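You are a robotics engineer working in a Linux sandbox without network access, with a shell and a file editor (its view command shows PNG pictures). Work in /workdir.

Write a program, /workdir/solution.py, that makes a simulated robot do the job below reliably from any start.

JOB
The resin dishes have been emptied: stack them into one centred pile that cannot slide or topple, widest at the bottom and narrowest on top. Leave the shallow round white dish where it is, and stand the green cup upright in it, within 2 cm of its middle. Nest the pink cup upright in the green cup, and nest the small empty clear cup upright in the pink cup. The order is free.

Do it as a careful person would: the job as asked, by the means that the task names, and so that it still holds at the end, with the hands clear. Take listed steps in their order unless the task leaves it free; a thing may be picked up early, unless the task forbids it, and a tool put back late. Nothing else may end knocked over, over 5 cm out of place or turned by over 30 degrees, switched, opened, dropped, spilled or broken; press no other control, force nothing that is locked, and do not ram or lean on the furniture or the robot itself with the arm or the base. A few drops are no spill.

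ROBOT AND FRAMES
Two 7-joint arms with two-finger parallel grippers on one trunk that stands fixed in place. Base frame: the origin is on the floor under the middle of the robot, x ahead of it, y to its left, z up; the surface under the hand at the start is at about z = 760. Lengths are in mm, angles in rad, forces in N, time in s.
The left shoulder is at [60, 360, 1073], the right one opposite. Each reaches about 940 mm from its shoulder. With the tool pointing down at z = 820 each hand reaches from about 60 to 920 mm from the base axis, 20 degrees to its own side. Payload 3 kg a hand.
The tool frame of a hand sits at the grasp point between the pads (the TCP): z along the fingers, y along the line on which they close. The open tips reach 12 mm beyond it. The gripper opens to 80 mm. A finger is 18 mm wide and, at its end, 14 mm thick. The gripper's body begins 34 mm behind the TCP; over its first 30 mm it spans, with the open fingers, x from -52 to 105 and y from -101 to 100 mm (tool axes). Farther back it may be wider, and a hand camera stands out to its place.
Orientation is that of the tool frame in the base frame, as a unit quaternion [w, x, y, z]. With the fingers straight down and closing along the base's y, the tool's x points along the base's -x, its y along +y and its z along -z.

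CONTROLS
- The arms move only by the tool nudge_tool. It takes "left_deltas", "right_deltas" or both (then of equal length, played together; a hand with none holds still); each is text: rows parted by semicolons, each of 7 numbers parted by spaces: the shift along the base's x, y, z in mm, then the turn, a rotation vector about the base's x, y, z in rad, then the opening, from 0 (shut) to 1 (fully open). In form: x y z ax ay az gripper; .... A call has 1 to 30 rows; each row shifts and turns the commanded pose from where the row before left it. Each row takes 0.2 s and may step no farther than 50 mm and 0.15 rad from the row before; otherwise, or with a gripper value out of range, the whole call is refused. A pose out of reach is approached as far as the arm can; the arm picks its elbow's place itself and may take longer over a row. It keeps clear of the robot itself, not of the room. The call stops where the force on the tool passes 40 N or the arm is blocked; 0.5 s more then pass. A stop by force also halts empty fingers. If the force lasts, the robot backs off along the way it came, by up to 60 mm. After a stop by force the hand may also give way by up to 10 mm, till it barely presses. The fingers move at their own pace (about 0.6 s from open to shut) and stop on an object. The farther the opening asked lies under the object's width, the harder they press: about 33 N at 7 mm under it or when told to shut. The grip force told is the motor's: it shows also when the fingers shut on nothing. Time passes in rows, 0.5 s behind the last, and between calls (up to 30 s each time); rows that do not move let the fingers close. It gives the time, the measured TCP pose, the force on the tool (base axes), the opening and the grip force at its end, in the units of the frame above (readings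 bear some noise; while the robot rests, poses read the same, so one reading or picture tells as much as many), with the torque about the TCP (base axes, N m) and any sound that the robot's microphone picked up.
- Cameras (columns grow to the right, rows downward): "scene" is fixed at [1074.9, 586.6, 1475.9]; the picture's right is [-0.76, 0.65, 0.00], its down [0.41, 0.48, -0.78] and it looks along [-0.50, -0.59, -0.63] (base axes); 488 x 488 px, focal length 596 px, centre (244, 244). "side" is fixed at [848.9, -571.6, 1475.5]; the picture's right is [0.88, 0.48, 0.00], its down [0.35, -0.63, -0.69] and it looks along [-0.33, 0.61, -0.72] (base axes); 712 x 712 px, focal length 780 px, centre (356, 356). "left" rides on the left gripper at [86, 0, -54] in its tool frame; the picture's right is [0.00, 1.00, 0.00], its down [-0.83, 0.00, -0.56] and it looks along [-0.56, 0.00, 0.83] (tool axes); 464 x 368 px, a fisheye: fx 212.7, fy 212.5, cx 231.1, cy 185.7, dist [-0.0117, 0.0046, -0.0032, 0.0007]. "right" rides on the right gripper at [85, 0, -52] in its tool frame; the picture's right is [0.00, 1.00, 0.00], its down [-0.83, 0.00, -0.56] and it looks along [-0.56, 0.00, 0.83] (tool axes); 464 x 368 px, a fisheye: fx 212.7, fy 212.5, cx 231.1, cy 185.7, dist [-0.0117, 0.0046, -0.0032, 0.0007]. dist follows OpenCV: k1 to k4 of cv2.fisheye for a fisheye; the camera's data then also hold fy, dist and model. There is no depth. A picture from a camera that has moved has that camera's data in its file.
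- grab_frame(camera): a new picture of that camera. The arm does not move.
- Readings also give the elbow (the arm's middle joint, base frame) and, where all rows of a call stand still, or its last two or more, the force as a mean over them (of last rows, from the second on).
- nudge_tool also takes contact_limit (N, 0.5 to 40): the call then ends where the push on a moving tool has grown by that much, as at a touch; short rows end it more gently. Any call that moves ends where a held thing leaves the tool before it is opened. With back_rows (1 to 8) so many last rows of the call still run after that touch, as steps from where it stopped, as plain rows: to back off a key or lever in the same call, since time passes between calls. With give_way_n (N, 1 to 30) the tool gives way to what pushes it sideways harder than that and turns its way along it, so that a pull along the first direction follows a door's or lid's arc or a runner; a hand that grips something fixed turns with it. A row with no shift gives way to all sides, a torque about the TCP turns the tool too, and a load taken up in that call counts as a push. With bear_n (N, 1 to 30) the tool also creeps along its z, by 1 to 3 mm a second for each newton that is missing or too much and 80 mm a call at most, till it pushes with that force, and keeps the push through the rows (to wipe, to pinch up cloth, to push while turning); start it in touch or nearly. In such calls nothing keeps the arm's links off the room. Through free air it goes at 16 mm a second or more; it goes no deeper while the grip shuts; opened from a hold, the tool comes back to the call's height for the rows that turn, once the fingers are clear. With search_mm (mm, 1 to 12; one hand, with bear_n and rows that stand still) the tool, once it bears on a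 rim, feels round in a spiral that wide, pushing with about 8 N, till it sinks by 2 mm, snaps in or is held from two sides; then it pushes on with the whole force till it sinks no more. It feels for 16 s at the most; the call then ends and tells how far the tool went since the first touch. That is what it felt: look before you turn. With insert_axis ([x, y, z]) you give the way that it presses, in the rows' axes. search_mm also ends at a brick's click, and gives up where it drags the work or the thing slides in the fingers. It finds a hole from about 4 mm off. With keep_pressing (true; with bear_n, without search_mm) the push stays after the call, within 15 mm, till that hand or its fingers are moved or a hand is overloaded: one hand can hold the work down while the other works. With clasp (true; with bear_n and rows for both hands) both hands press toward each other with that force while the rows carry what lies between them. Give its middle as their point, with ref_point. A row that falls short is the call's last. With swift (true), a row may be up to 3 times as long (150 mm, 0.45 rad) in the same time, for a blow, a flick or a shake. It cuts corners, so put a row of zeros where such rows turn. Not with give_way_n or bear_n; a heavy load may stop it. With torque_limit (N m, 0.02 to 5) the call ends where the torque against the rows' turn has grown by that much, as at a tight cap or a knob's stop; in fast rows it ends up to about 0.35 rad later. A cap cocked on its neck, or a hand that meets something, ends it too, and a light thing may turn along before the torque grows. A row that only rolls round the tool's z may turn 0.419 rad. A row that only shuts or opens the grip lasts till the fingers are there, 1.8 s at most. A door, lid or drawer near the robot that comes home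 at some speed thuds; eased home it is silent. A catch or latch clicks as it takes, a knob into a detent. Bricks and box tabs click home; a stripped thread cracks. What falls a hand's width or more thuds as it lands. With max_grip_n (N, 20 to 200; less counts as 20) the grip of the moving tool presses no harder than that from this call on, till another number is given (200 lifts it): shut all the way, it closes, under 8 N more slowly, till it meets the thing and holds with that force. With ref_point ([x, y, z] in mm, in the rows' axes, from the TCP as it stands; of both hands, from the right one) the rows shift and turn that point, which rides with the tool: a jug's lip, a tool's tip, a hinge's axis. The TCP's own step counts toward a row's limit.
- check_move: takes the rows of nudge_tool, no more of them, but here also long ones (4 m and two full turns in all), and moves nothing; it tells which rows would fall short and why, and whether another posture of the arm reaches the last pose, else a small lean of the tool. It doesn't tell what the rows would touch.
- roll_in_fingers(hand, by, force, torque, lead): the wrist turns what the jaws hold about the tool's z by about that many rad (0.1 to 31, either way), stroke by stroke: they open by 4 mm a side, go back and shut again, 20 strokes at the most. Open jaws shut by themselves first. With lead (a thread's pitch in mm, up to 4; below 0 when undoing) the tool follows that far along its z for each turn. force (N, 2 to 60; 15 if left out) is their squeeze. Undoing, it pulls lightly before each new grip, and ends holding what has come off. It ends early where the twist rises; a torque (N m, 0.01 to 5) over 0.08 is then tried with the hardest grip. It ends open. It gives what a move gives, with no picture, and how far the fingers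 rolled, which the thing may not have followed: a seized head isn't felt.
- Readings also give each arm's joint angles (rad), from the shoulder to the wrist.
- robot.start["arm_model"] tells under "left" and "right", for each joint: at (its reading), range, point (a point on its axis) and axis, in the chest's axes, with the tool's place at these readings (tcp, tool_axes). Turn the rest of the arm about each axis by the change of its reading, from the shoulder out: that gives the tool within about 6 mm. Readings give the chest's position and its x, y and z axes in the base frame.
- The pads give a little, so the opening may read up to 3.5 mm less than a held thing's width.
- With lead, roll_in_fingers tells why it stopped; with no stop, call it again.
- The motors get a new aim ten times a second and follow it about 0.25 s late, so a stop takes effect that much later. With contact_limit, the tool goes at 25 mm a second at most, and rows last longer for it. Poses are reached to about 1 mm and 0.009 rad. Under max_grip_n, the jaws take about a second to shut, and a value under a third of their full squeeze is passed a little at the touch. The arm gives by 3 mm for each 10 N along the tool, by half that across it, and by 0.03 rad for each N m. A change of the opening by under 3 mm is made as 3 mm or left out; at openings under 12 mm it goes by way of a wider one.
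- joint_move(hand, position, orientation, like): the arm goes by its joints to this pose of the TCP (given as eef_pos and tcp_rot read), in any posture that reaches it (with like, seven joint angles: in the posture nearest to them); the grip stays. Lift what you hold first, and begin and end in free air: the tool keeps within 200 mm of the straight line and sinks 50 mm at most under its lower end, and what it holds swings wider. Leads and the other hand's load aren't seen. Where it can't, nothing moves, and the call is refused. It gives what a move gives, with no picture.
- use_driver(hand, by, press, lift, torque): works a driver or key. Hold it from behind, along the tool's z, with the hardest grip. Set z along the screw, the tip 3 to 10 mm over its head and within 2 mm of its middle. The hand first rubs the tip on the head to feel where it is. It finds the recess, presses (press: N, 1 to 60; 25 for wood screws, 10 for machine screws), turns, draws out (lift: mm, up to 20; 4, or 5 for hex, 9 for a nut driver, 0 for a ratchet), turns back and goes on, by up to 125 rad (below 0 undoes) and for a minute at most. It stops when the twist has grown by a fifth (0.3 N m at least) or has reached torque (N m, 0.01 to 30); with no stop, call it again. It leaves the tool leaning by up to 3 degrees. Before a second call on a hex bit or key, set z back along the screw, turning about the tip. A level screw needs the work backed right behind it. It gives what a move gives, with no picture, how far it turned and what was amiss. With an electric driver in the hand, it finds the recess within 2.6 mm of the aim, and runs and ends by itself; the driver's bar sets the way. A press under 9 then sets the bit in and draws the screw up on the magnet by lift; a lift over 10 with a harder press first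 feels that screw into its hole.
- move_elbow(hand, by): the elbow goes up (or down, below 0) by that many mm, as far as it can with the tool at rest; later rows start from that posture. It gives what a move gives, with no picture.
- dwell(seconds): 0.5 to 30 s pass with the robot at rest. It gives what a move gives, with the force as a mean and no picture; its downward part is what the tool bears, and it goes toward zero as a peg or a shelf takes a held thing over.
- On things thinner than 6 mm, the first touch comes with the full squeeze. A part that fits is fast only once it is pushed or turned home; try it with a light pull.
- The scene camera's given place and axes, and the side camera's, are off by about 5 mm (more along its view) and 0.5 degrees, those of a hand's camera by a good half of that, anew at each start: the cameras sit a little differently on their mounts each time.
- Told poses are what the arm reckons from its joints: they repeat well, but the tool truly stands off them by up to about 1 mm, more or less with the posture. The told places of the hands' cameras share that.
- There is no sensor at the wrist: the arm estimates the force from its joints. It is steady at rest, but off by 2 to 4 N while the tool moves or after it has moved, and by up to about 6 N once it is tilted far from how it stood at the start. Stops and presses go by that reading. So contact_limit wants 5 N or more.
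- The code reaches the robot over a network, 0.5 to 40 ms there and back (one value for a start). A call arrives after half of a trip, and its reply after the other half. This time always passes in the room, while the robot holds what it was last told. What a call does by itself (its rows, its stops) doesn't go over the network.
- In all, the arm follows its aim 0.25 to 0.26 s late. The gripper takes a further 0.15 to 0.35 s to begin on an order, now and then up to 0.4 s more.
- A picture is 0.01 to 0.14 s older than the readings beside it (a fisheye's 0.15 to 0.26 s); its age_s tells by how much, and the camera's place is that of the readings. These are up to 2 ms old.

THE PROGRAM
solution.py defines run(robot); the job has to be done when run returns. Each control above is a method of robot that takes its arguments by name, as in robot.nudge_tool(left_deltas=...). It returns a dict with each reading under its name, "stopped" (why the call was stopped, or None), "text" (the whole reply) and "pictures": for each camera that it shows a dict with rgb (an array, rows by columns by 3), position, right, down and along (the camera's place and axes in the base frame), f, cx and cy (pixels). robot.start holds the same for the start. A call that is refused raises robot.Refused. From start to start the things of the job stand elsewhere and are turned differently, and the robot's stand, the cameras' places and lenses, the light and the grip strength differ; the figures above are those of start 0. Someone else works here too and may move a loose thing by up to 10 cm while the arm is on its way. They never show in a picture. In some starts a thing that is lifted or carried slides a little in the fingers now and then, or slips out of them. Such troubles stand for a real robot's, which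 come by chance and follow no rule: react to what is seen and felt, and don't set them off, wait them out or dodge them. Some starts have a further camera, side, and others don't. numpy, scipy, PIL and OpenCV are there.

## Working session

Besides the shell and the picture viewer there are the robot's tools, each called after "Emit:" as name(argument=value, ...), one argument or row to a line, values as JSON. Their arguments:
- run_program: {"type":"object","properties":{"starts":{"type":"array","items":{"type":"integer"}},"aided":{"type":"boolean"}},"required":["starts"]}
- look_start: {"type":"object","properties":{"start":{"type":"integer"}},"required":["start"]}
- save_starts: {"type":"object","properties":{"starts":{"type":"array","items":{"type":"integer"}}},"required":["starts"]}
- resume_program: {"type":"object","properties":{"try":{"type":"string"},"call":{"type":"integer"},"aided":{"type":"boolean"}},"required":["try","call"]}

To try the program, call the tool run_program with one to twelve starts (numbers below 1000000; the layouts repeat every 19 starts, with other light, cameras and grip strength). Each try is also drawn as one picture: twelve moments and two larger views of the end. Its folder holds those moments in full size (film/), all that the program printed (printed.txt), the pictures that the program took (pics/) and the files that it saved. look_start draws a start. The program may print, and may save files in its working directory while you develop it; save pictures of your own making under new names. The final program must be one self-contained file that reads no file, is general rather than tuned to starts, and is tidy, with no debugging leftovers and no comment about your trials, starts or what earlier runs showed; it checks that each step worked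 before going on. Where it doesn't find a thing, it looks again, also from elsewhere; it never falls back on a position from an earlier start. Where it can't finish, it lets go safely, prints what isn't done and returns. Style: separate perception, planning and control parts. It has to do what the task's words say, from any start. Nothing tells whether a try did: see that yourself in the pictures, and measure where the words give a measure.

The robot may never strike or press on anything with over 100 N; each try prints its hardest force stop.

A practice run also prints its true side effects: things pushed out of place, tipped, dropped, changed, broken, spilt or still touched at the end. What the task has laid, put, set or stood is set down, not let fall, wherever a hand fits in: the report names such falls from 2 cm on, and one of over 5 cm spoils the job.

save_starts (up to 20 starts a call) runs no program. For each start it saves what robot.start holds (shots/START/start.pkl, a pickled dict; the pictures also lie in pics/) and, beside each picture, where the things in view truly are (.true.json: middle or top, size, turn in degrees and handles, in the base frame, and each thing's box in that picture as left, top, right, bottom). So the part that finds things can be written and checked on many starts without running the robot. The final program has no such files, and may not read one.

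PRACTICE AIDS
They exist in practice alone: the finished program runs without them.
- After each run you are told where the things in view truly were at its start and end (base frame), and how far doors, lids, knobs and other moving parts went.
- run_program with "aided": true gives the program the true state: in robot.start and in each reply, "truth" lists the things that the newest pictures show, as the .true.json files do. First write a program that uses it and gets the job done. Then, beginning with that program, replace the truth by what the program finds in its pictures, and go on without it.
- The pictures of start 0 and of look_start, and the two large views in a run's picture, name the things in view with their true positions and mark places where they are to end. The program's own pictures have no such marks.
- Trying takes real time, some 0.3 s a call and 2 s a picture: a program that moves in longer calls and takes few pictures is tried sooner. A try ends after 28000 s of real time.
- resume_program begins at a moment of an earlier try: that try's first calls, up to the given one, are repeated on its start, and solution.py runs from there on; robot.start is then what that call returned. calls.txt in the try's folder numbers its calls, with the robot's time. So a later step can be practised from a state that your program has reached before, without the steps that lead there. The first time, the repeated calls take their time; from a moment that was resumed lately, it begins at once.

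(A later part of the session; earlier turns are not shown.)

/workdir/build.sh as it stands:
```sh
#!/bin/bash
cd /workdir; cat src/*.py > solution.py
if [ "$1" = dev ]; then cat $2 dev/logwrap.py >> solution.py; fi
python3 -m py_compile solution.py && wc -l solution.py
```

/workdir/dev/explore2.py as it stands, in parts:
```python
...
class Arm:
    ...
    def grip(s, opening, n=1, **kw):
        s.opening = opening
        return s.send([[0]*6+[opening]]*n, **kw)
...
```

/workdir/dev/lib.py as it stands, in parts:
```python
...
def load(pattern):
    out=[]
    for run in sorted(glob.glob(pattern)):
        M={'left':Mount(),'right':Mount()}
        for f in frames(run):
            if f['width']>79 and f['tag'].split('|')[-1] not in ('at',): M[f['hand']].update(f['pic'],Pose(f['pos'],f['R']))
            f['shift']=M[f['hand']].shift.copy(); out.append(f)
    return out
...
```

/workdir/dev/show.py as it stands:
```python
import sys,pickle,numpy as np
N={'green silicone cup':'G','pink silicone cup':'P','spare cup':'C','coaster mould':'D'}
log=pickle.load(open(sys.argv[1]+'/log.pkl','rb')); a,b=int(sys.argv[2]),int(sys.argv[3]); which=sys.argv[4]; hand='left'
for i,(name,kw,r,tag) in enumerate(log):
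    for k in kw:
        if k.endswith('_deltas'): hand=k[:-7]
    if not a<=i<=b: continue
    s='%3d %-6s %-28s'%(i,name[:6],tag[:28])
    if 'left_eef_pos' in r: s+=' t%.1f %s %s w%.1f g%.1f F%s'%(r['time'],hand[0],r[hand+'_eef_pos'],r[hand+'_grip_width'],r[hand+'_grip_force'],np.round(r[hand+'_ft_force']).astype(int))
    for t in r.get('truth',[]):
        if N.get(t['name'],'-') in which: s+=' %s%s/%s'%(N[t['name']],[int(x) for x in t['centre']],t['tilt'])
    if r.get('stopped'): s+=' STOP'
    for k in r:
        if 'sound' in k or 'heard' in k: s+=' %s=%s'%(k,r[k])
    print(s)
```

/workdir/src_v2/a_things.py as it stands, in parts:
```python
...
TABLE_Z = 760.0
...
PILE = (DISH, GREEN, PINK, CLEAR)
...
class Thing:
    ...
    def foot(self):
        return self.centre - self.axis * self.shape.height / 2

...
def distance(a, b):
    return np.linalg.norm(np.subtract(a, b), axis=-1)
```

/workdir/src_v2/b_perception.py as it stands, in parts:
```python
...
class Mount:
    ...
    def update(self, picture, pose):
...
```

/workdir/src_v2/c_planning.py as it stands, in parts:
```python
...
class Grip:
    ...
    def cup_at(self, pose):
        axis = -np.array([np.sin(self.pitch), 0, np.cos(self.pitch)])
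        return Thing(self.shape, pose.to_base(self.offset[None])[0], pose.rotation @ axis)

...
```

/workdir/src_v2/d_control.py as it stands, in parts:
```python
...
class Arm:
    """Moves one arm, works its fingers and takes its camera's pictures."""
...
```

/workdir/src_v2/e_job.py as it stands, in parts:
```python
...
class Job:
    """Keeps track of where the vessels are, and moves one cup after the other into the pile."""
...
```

```bash
cd /workdir && python3 dev/show.py runs/012_start100 16 27 G; python3 dev/show.py runs/012_start102 15 24 G;  python3 dev/show.py runs/012_start102 42 55 G; python3 dev/show.py runs/012_start102 67 78 G; python3 dev/show.py runs/012_start104 67 77 G; python3 - <<'E'
import pickle
for s,i in((100,24),(102,50),(102,52),(104,74)):
    log=pickle.load(open(f'runs/012_start{s}/log.pkl','rb'))
    print(log[i][2]['text'][:900]); print('--')
E
```

```text
 16 nudge_ follow<pick<transfer<advance t29.8 r [695.2, -315.6, 807.2] w80.0 g0.0 F[1 0 1]
 17 grab_f look<pick<transfer<advance<w
 18 nudge_ set_fingers<take_hold<pick<t t31.5 r [695.2, -316.3, 807.6] w66.1 g8.5 F[0 0 4]
 19 dwell  take_hold<pick<transfer<adva t32.5 r [695.3, -316.2, 807.9] w59.7 g10.1 F[0 0 4]
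 20 dwell  take_hold<pick<transfer<adva t33.6 r [695.2, -316.2, 807.9] w60.0 g9.0 F[1 0 3]
 21 dwell  take_hold<pick<transfer<adva t34.6 r [695.3, -316.2, 807.9] w60.0 g9.2 F[1 0 4]
 22 nudge_ follow<go<transfer<advance<w t35.8 r [694.7, -316.3, 834.1] w60.0 g8.8 F[0 0 3]
 23 grab_f look<transfer<advance<work<r
 24 nudge_ follow<go<carry<aim<transfer t38.4 r [659.8, -244.3, 834.7] w60.6 g0.0 F[ 1 -1  0] STOP
 25 dwell  follow<go<carry<aim<transfer t39.9 r [659.9, -243.9, 835.0] w60.6 g0.0 F[1 0 1]
 26 nudge_ set_fingers<let_go<transfer< t41.3 r [659.9, -243.9, 835.0] w80.0 g0.1 F[1 0 1]
 27 nudge_ follow<let_go<transfer<advan t42.6 r [659.3, -243.9, 874.5] w80.0 g0.1 F[0 0 1]
 15 nudge_ follow<pick<transfer<advance t25.1 r [573.4, -516.8, 807.9] w80.0 g0.0 F[1 0 2]
 16 grab_f look<pick<transfer<advance<w
 17 nudge_ set_fingers<take_hold<pick<t t28.1 r [573.3, -516.8, 807.8] w59.2 g2.8 F[1 0 1] STOP
 18 dwell  take_hold<pick<transfer<adva t29.1 r [573.2, -516.8, 807.7] w60.8 g7.7 F[1 0 1]
 19 dwell  take_hold<pick<transfer<adva t30.1 r [573.2, -516.8, 807.8] w60.8 g7.9 F[1 0 1]
 20 dwell  take_hold<pick<transfer<adva t31.1 r [573.2, -516.8, 807.8] w60.8 g7.6 F[1 0 1]
 21 nudge_ follow<go<transfer<advance<w t32.2 r [573.8, -516.8, 835.5] w60.8 g8.2 F[ 0 -1  0]
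 22 grab_f look<transfer<advance<work<r
 23 nudge_ follow<go<carry<aim<transfer t36.6 r [582.1, -236.5, 836.0] w60.8 g7.6 F[ 1  1 -1]
 24 grab_f look<aim<transfer<advance<wo
 42 grab_f look<pick<transfer<advance<w
 43 nudge_ set_fingers<take_hold<pick<t t58.0 r [609.1, 28.7, 808.6] w64.4 g9.4 F[-1  2  4]
 44 dwell  take_hold<pick<transfer<adva t59.0 r [609.0, 28.8, 808.8] w60.2 g20.8 F[0 3 3]
 45 dwell  take_hold<pick<transfer<adva t60.0 r [609.2, 28.6, 807.5] w60.8 g8.1 F[0 2 1]
 46 dwell  take_hold<pick<transfer<adva t61.0 r [609.3, 28.6, 807.6] w60.8 g7.4 F[0 2 1]
 47 dwell  take_hold<pick<transfer<adva t62.0 r [609.3, 28.6, 807.6] w60.8 g7.9 F[0 2 1]
 48 nudge_ follow<go<transfer<advance<w t64.0 r [609.2, 29.3, 836.7] w60.8 g12.2 F[0 1 0]
 49 grab_f look<transfer<advance<work<r
 50 nudge_ follow<go<carry<aim<transfer t64.9 r [609.5, 28.6, 836.6] w55.6 g25.6 F[0 1 0] STOP
 51 dwell  follow<go<carry<aim<transfer t66.4 r [609.4, 28.7, 836.4] w60.0 g7.8 F[0 1 0]
 52 nudge_ follow<go<carry<aim<transfer t68.2 r [596.0, -106.2, 837.3] w58.2 g0.0 F[-1  0  1] STOP
 53 dwell  follow<go<carry<aim<transfer t69.8 r [596.0, -106.1, 837.3] w58.2 g0.0 F[0 1 1]
 54 nudge_ set_fingers<let_go<transfer< t70.9 r [596.0, -106.1, 837.3] w80.0 g0.0 F[0 1 1]
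 55 nudge_ follow<let_go<transfer<advan t72.2 r [596.0, -106.3, 877.0] w80.0 g0.0 F[0 0 1]
 67 grab_f look<pick<transfer<advance<w
 68 nudge_ set_fingers<take_hold<pick<t t86.0 r [603.1, -61.5, 809.0] w60.0 g9.2 F[0 0 4]
 69 dwell  take_hold<pick<transfer<adva t87.0 r [603.2, -61.6, 809.0] w60.0 g9.2 F[0 0 4]
 70 dwell  take_hold<pick<transfer<adva t88.0 r [603.2, -61.6, 809.0] w60.0 g9.3 F[0 0 4]
 71 dwell  take_hold<pick<transfer<adva t89.0 r [603.2, -61.6, 809.0] w60.0 g9.6 F[0 0 4]
 72 nudge_ follow<go<transfer<advance<w t90.2 r [602.7, -61.6, 835.3] w60.4 g7.6 F[0 1 1] STOP
 73 dwell  follow<go<transfer<advance<w t91.8 r [602.7, -61.6, 835.1] w60.4 g8.0 F[0 1 1]
 74 grab_f look<transfer<advance<work<r
 75 nudge_ follow<go<carry<aim<transfer t95.3 r [583.2, -236.6, 877.7] w60.4 g8.1 F[-2  0  1]
 76 grab_f look<aim<transfer<advance<wo
 77 nudge_ follow<go<settle<set_down<tr t96.5 r [584.4, -237.5, 877.5] w60.4 g8.6 F[-2  0  1]
 78 nudge_ follow<set_down<transfer<adv t98.8 r [583.9, -237.9, 837.1] w60.4 g8.9 F[0 1 1]
 67 grab_f look<pick<transfer<advance<w
 68 nudge_ set_fingers<take_hold<pick<t t92.2 l [758.7, 338.8, 820.8] w65.6 g19.3 F[ 2 -1  1]
 69 dwell  take_hold<pick<transfer<adva t93.2 l [758.7, 338.8, 820.8] w65.4 g18.8 F[ 2 -1  1]
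 70 dwell  take_hold<pick<transfer<adva t94.2 l [758.7, 338.8, 820.8] w65.4 g18.9 F[ 2 -1  1]
 71 dwell  take_hold<pick<transfer<adva t95.3 l [758.7, 338.8, 820.8] w65.4 g18.5 F[ 2 -1  1]
 72 nudge_ follow<go<transfer<advance<w t96.4 l [758.5, 338.7, 850.9] w65.4 g18.7 F[ 1 -2  0]
 73 grab_f look<transfer<advance<work<r
 74 nudge_ follow<go<carry<transfer<adv t101.4 l [696.8, 45.1, 848.8] w59.8 g0.0 F[2 1 2] STOP
 75 dwell  follow<go<carry<transfer<adv t102.9 l [696.7, 45.1, 848.8] w59.8 g0.1 F[2 0 2]
 76 nudge_ set_fingers<let_go<transfer< t104.2 l [696.7, 45.1, 848.8] w79.8 g0.0 F[2 0 2]
 77 nudge_ follow<let_go<transfer<advan t105.6 l [696.6, 45.0, 888.8] w79.8 g0.1 F[ 2 -2  2]
time: 38.4
left_eef_pos: [479.1, 479.5, 1020.2]
left_tcp_rot: [-0.002, 0.001, 1.0, -0.003]
left_ft_force: [0.2, -0.3, 1.8]
left_ft_torque: [0.01, 0.08, 0.24]
left_grip_width: 80.0
left_grip_force: 0.2
left_joint angles: [-0.105, -0.272, -0.173, 2.503, -0.052, 0.911, -0.239]
left_elbow: [52.0, 373.0, 1399.0]
right_eef_pos: [659.8, -244.3, 834.7]
right_tcp_rot: [-0.001, -0.078, 0.997, -0.003]
right_ft_force: [0.8, -0.9, 0.5]
right_ft_torque: [0.19, -0.06, 0.03]
right_grip_width: 60.6
right_grip_force: 0.0
right_joint angles: [0.14, 0.531, 0.052, 1.984, -0.054, 0.632, 0.072]
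right_elbow: [288.0, -324.1, 1304.0]
right joints allow a turn about the tool's z of: [2.618, -4.189]
chest position: [-0.2, 0.0, 1073.1]
chest axes: [[1.0, 0.0, 0.0], [0.0, 1.0, 0.0001], [0.0, -0.0001, 1.0]]
stopped in row 6 (right hand): the held thing left the tool; the commanded pose is now the measured one
--
time: 64.9
left_eef_pos: [479.9, 480.3, 1019.9]
left_tcp_rot: [0.0, -0.001, 1.0, 0.0]
left_ft_force: [-0.7, -2.0, -0.6]
left_ft_torque: [0.14, -0.2, -0.02]
left_grip_width: 80.0
left_grip_force: 0.0
left_joint angles: [-0.01, -0.278, -0.264, 2.505, -0.093, 0.906, -0.208]
left_elbow: [50.0, 381.0, 1398.9]
right_eef_pos: [609.5, 28.6, 836.6]
right_tcp_rot: [-0.001, -0.645, 0.764, 0.003]
right_ft_force: [0.2, 1.1, -0.1]
right_ft_torque: [-0.27, 0.09, 0.12]
right_grip_width: 55.6
right_grip_force: 25.6
right_joint angles: [0.283, 0.723, 0.377, 1.7, -0.342, 0.787, -0.583]
right_elbow: [307.2, -257.0, 1259.9]
right joints allow a turn about the tool's z of: [3.316, -3.316]
chest position: [-0.0, -0.1, 1073.0]
chest axes: [[1.0, 0.0, 0.0], [0.0, 1.0, 0.0], [0.0, 0.0, 1.0]]
stopped in row 1 (right hand): the held thing left the tool; the commanded pose is now the measured one
--
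time: 68.2
left_eef_pos: [479.9, 480.3, 1020.0]
left_tcp_rot: [0.0, -0.001, 1.0, 0.0]
left_ft_force: [-0.5, -1.2, -1.7]
left_ft_torque: [0.2, -0.23, 0.03]
left_grip_width: 80.0
left_grip_force: 0.0
left_joint angles: [-0.01, -0.278, -0.264, 2.505, -0.091, 0.906, -0.208]
left_elbow: [50.0, 381.0, 1398.9]
right_eef_pos: [596.0, -106.2, 837.3]
right_tcp_rot: [0.002, -0.38, 0.925, 0.002]
right_ft_force: [-0.9, 0.5, 1.1]
right_ft_torque: [-0.07, 0.11, 0.25]
right_grip_width: 58.2
right_grip_force: 0.0
right_joint angles: [0.18, 0.499, 0.26, 2.056, -0.211, 0.606, -0.197]
right_elbow: [274.0, -300.0, 1312.2]
right joints allow a turn about the tool's z of: [2.967, -3.84]
chest position: [-0.0, -0.2, 1073.0]
chest axes: [[1.0, 0.0001, 0.0], [-0.0001, 1.0, 0.0001], [0.0, -0.0001, 1.0]]
stopped in row 8 (right hand): the held thing left the tool; the commanded pose is now the measured one
--
time: 101.4
left_eef_pos: [696.8, 45.1, 848.8]
left_tcp_rot: [-0.002, 0.204, 0.979, 0.002]
left_ft_force: [1.7, 0.8, 2.1]
left_ft_torque: [-0.18, 0.2, 0.07]
left_grip_width: 59.8
left_grip_force: 0.0
left_joint angles: [0.438, 0.764, 0.026, 1.517, -0.024, 0.866, 0.063]
left_elbow: [311.0, 240.0, 1243.9]
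right_eef_pos: [480.2, -479.6, 1020.5]
right_tcp_rot: [-0.001, 0.002, 1.0, -0.002]
right_ft_force: [-0.4, -1.3, 0.0]
right_ft_torque: [0.11, 0.11, 0.07]
right_grip_width: 79.6
right_grip_force: 0.1
right_joint angles: [-0.204, -0.269, -0.072, 2.505, -0.028, 0.906, -0.253]
right_elbow: [54.0, -365.0, 1399.8]
left joints allow a turn about the tool's z of: [4.189, -2.443]
chest position: [-0.0, 0.1, 1073.1]
chest axes: [[1.0, -0.0001, 0.0], [0.0001, 1.0, -0.0001], [0.0, 0.0001, 1.0]]
stopped in row 17 (left hand): the held thing left the tool; the commanded pose is now the measured one
--
```

View /workdir/runs/012_start104/film.png

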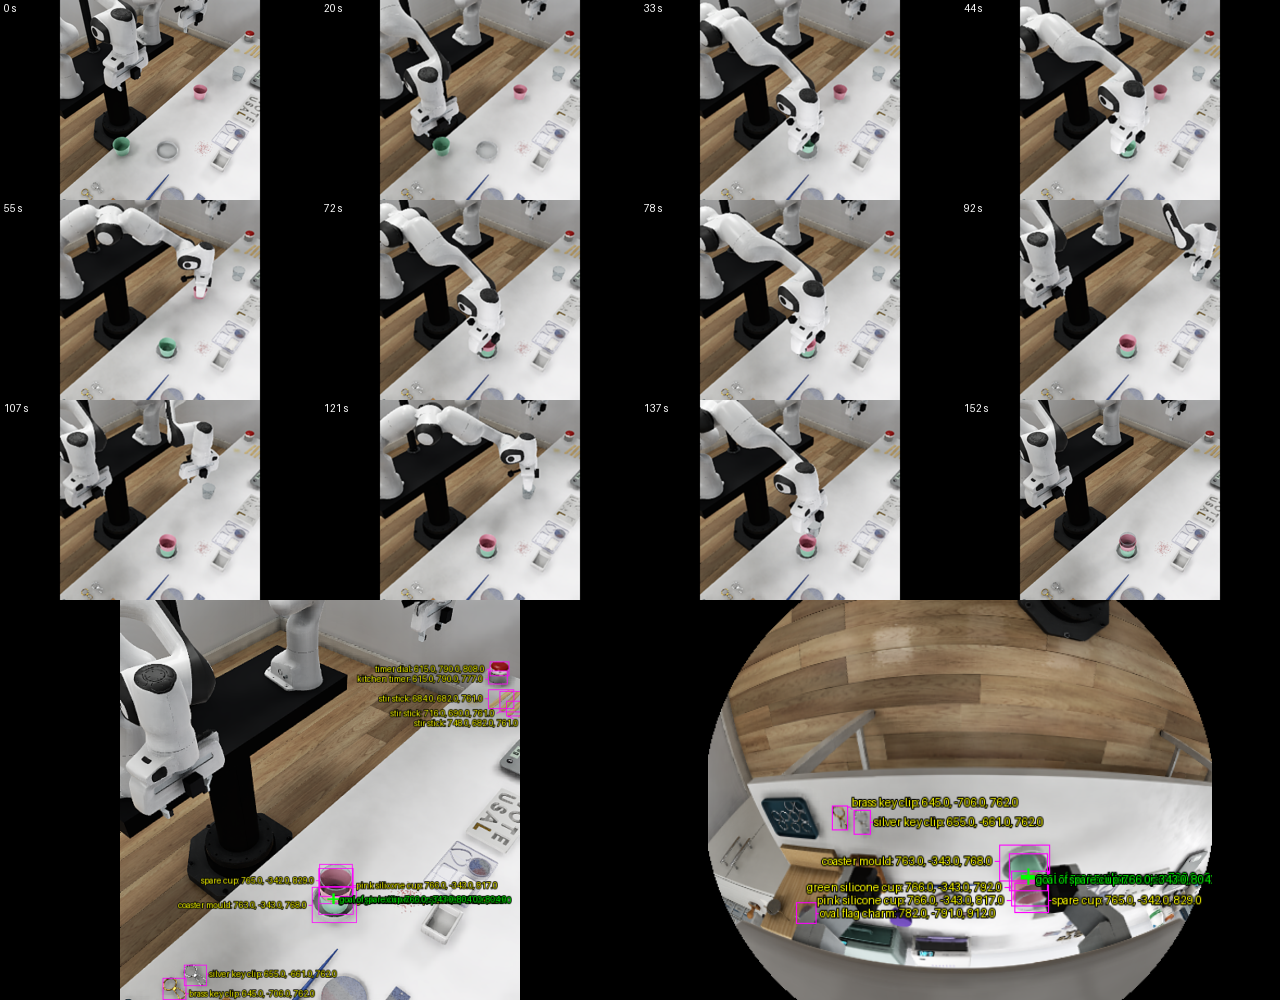

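```bash
cd /workdir && cat > dev/inj_drop.py <<'E'


# ---- development: lets go of a cup on purpose on the way to the pile
import zlib as _z
_INJ={'armed':False,'done':False}
_carry0=Job.carry; _rows0=Arm._rows; _init0=Job.__init__
def _init(self,robot):
    _init0(self,robot)
    rng=np.random.default_rng(_z.crc32(robot.start['pictures']['scene']['rgb'].tobytes()[:3000])+SALT)
    _INJ.update(shape=PILE[rng.choice([1,2,3],p=WEIGHTS)],d=float(rng.uniform(*RANGE)))
    print('INJECT drop',_INJ['shape'].name,'%.0f mm before the goal'%_INJ['d'])
def _carry(self,arm,grip,goal):
    _INJ['armed']=not _INJ['done'] and grip.shape is _INJ['shape'] and goal.foot[2]>TABLE_Z+1; _INJ['goal']=goal.xy; _INJ['grip']=grip
    try: return _carry0(self,arm,grip,goal)
    finally: _INJ['armed']=False
def _rows(self,poses):
    if _INJ['armed']:
        near=[i for i,p in enumerate(poses) if distance(_INJ['grip'].cup_at(p).xy,_INJ['goal'])<_INJ['d']+3]
        if near:
            k=near[0]; poses=poses[:k+1]+[poses[k]]*2
            rows=_rows0(self,poses); key=next(iter(rows)); r=rows[key].split('; ')
            r=[x if i<k else ' '.join(x.split()[:6]+['1']) for i,x in enumerate(r)]
            _INJ.update(done=True,armed=False)
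            return {key:'; '.join(r)}
    return _rows0(self,poses)
Job.__init__=_init; Job.carry=_carry; Arm._rows=_rows
E
(cat dev/inj_drop.py; echo "SALT,WEIGHTS,RANGE=0,(.2,.4,.4),(5,90)") > /tmp/x.py; ./build.sh dev /tmp/x.py
```

```text
1131 solution.py
```

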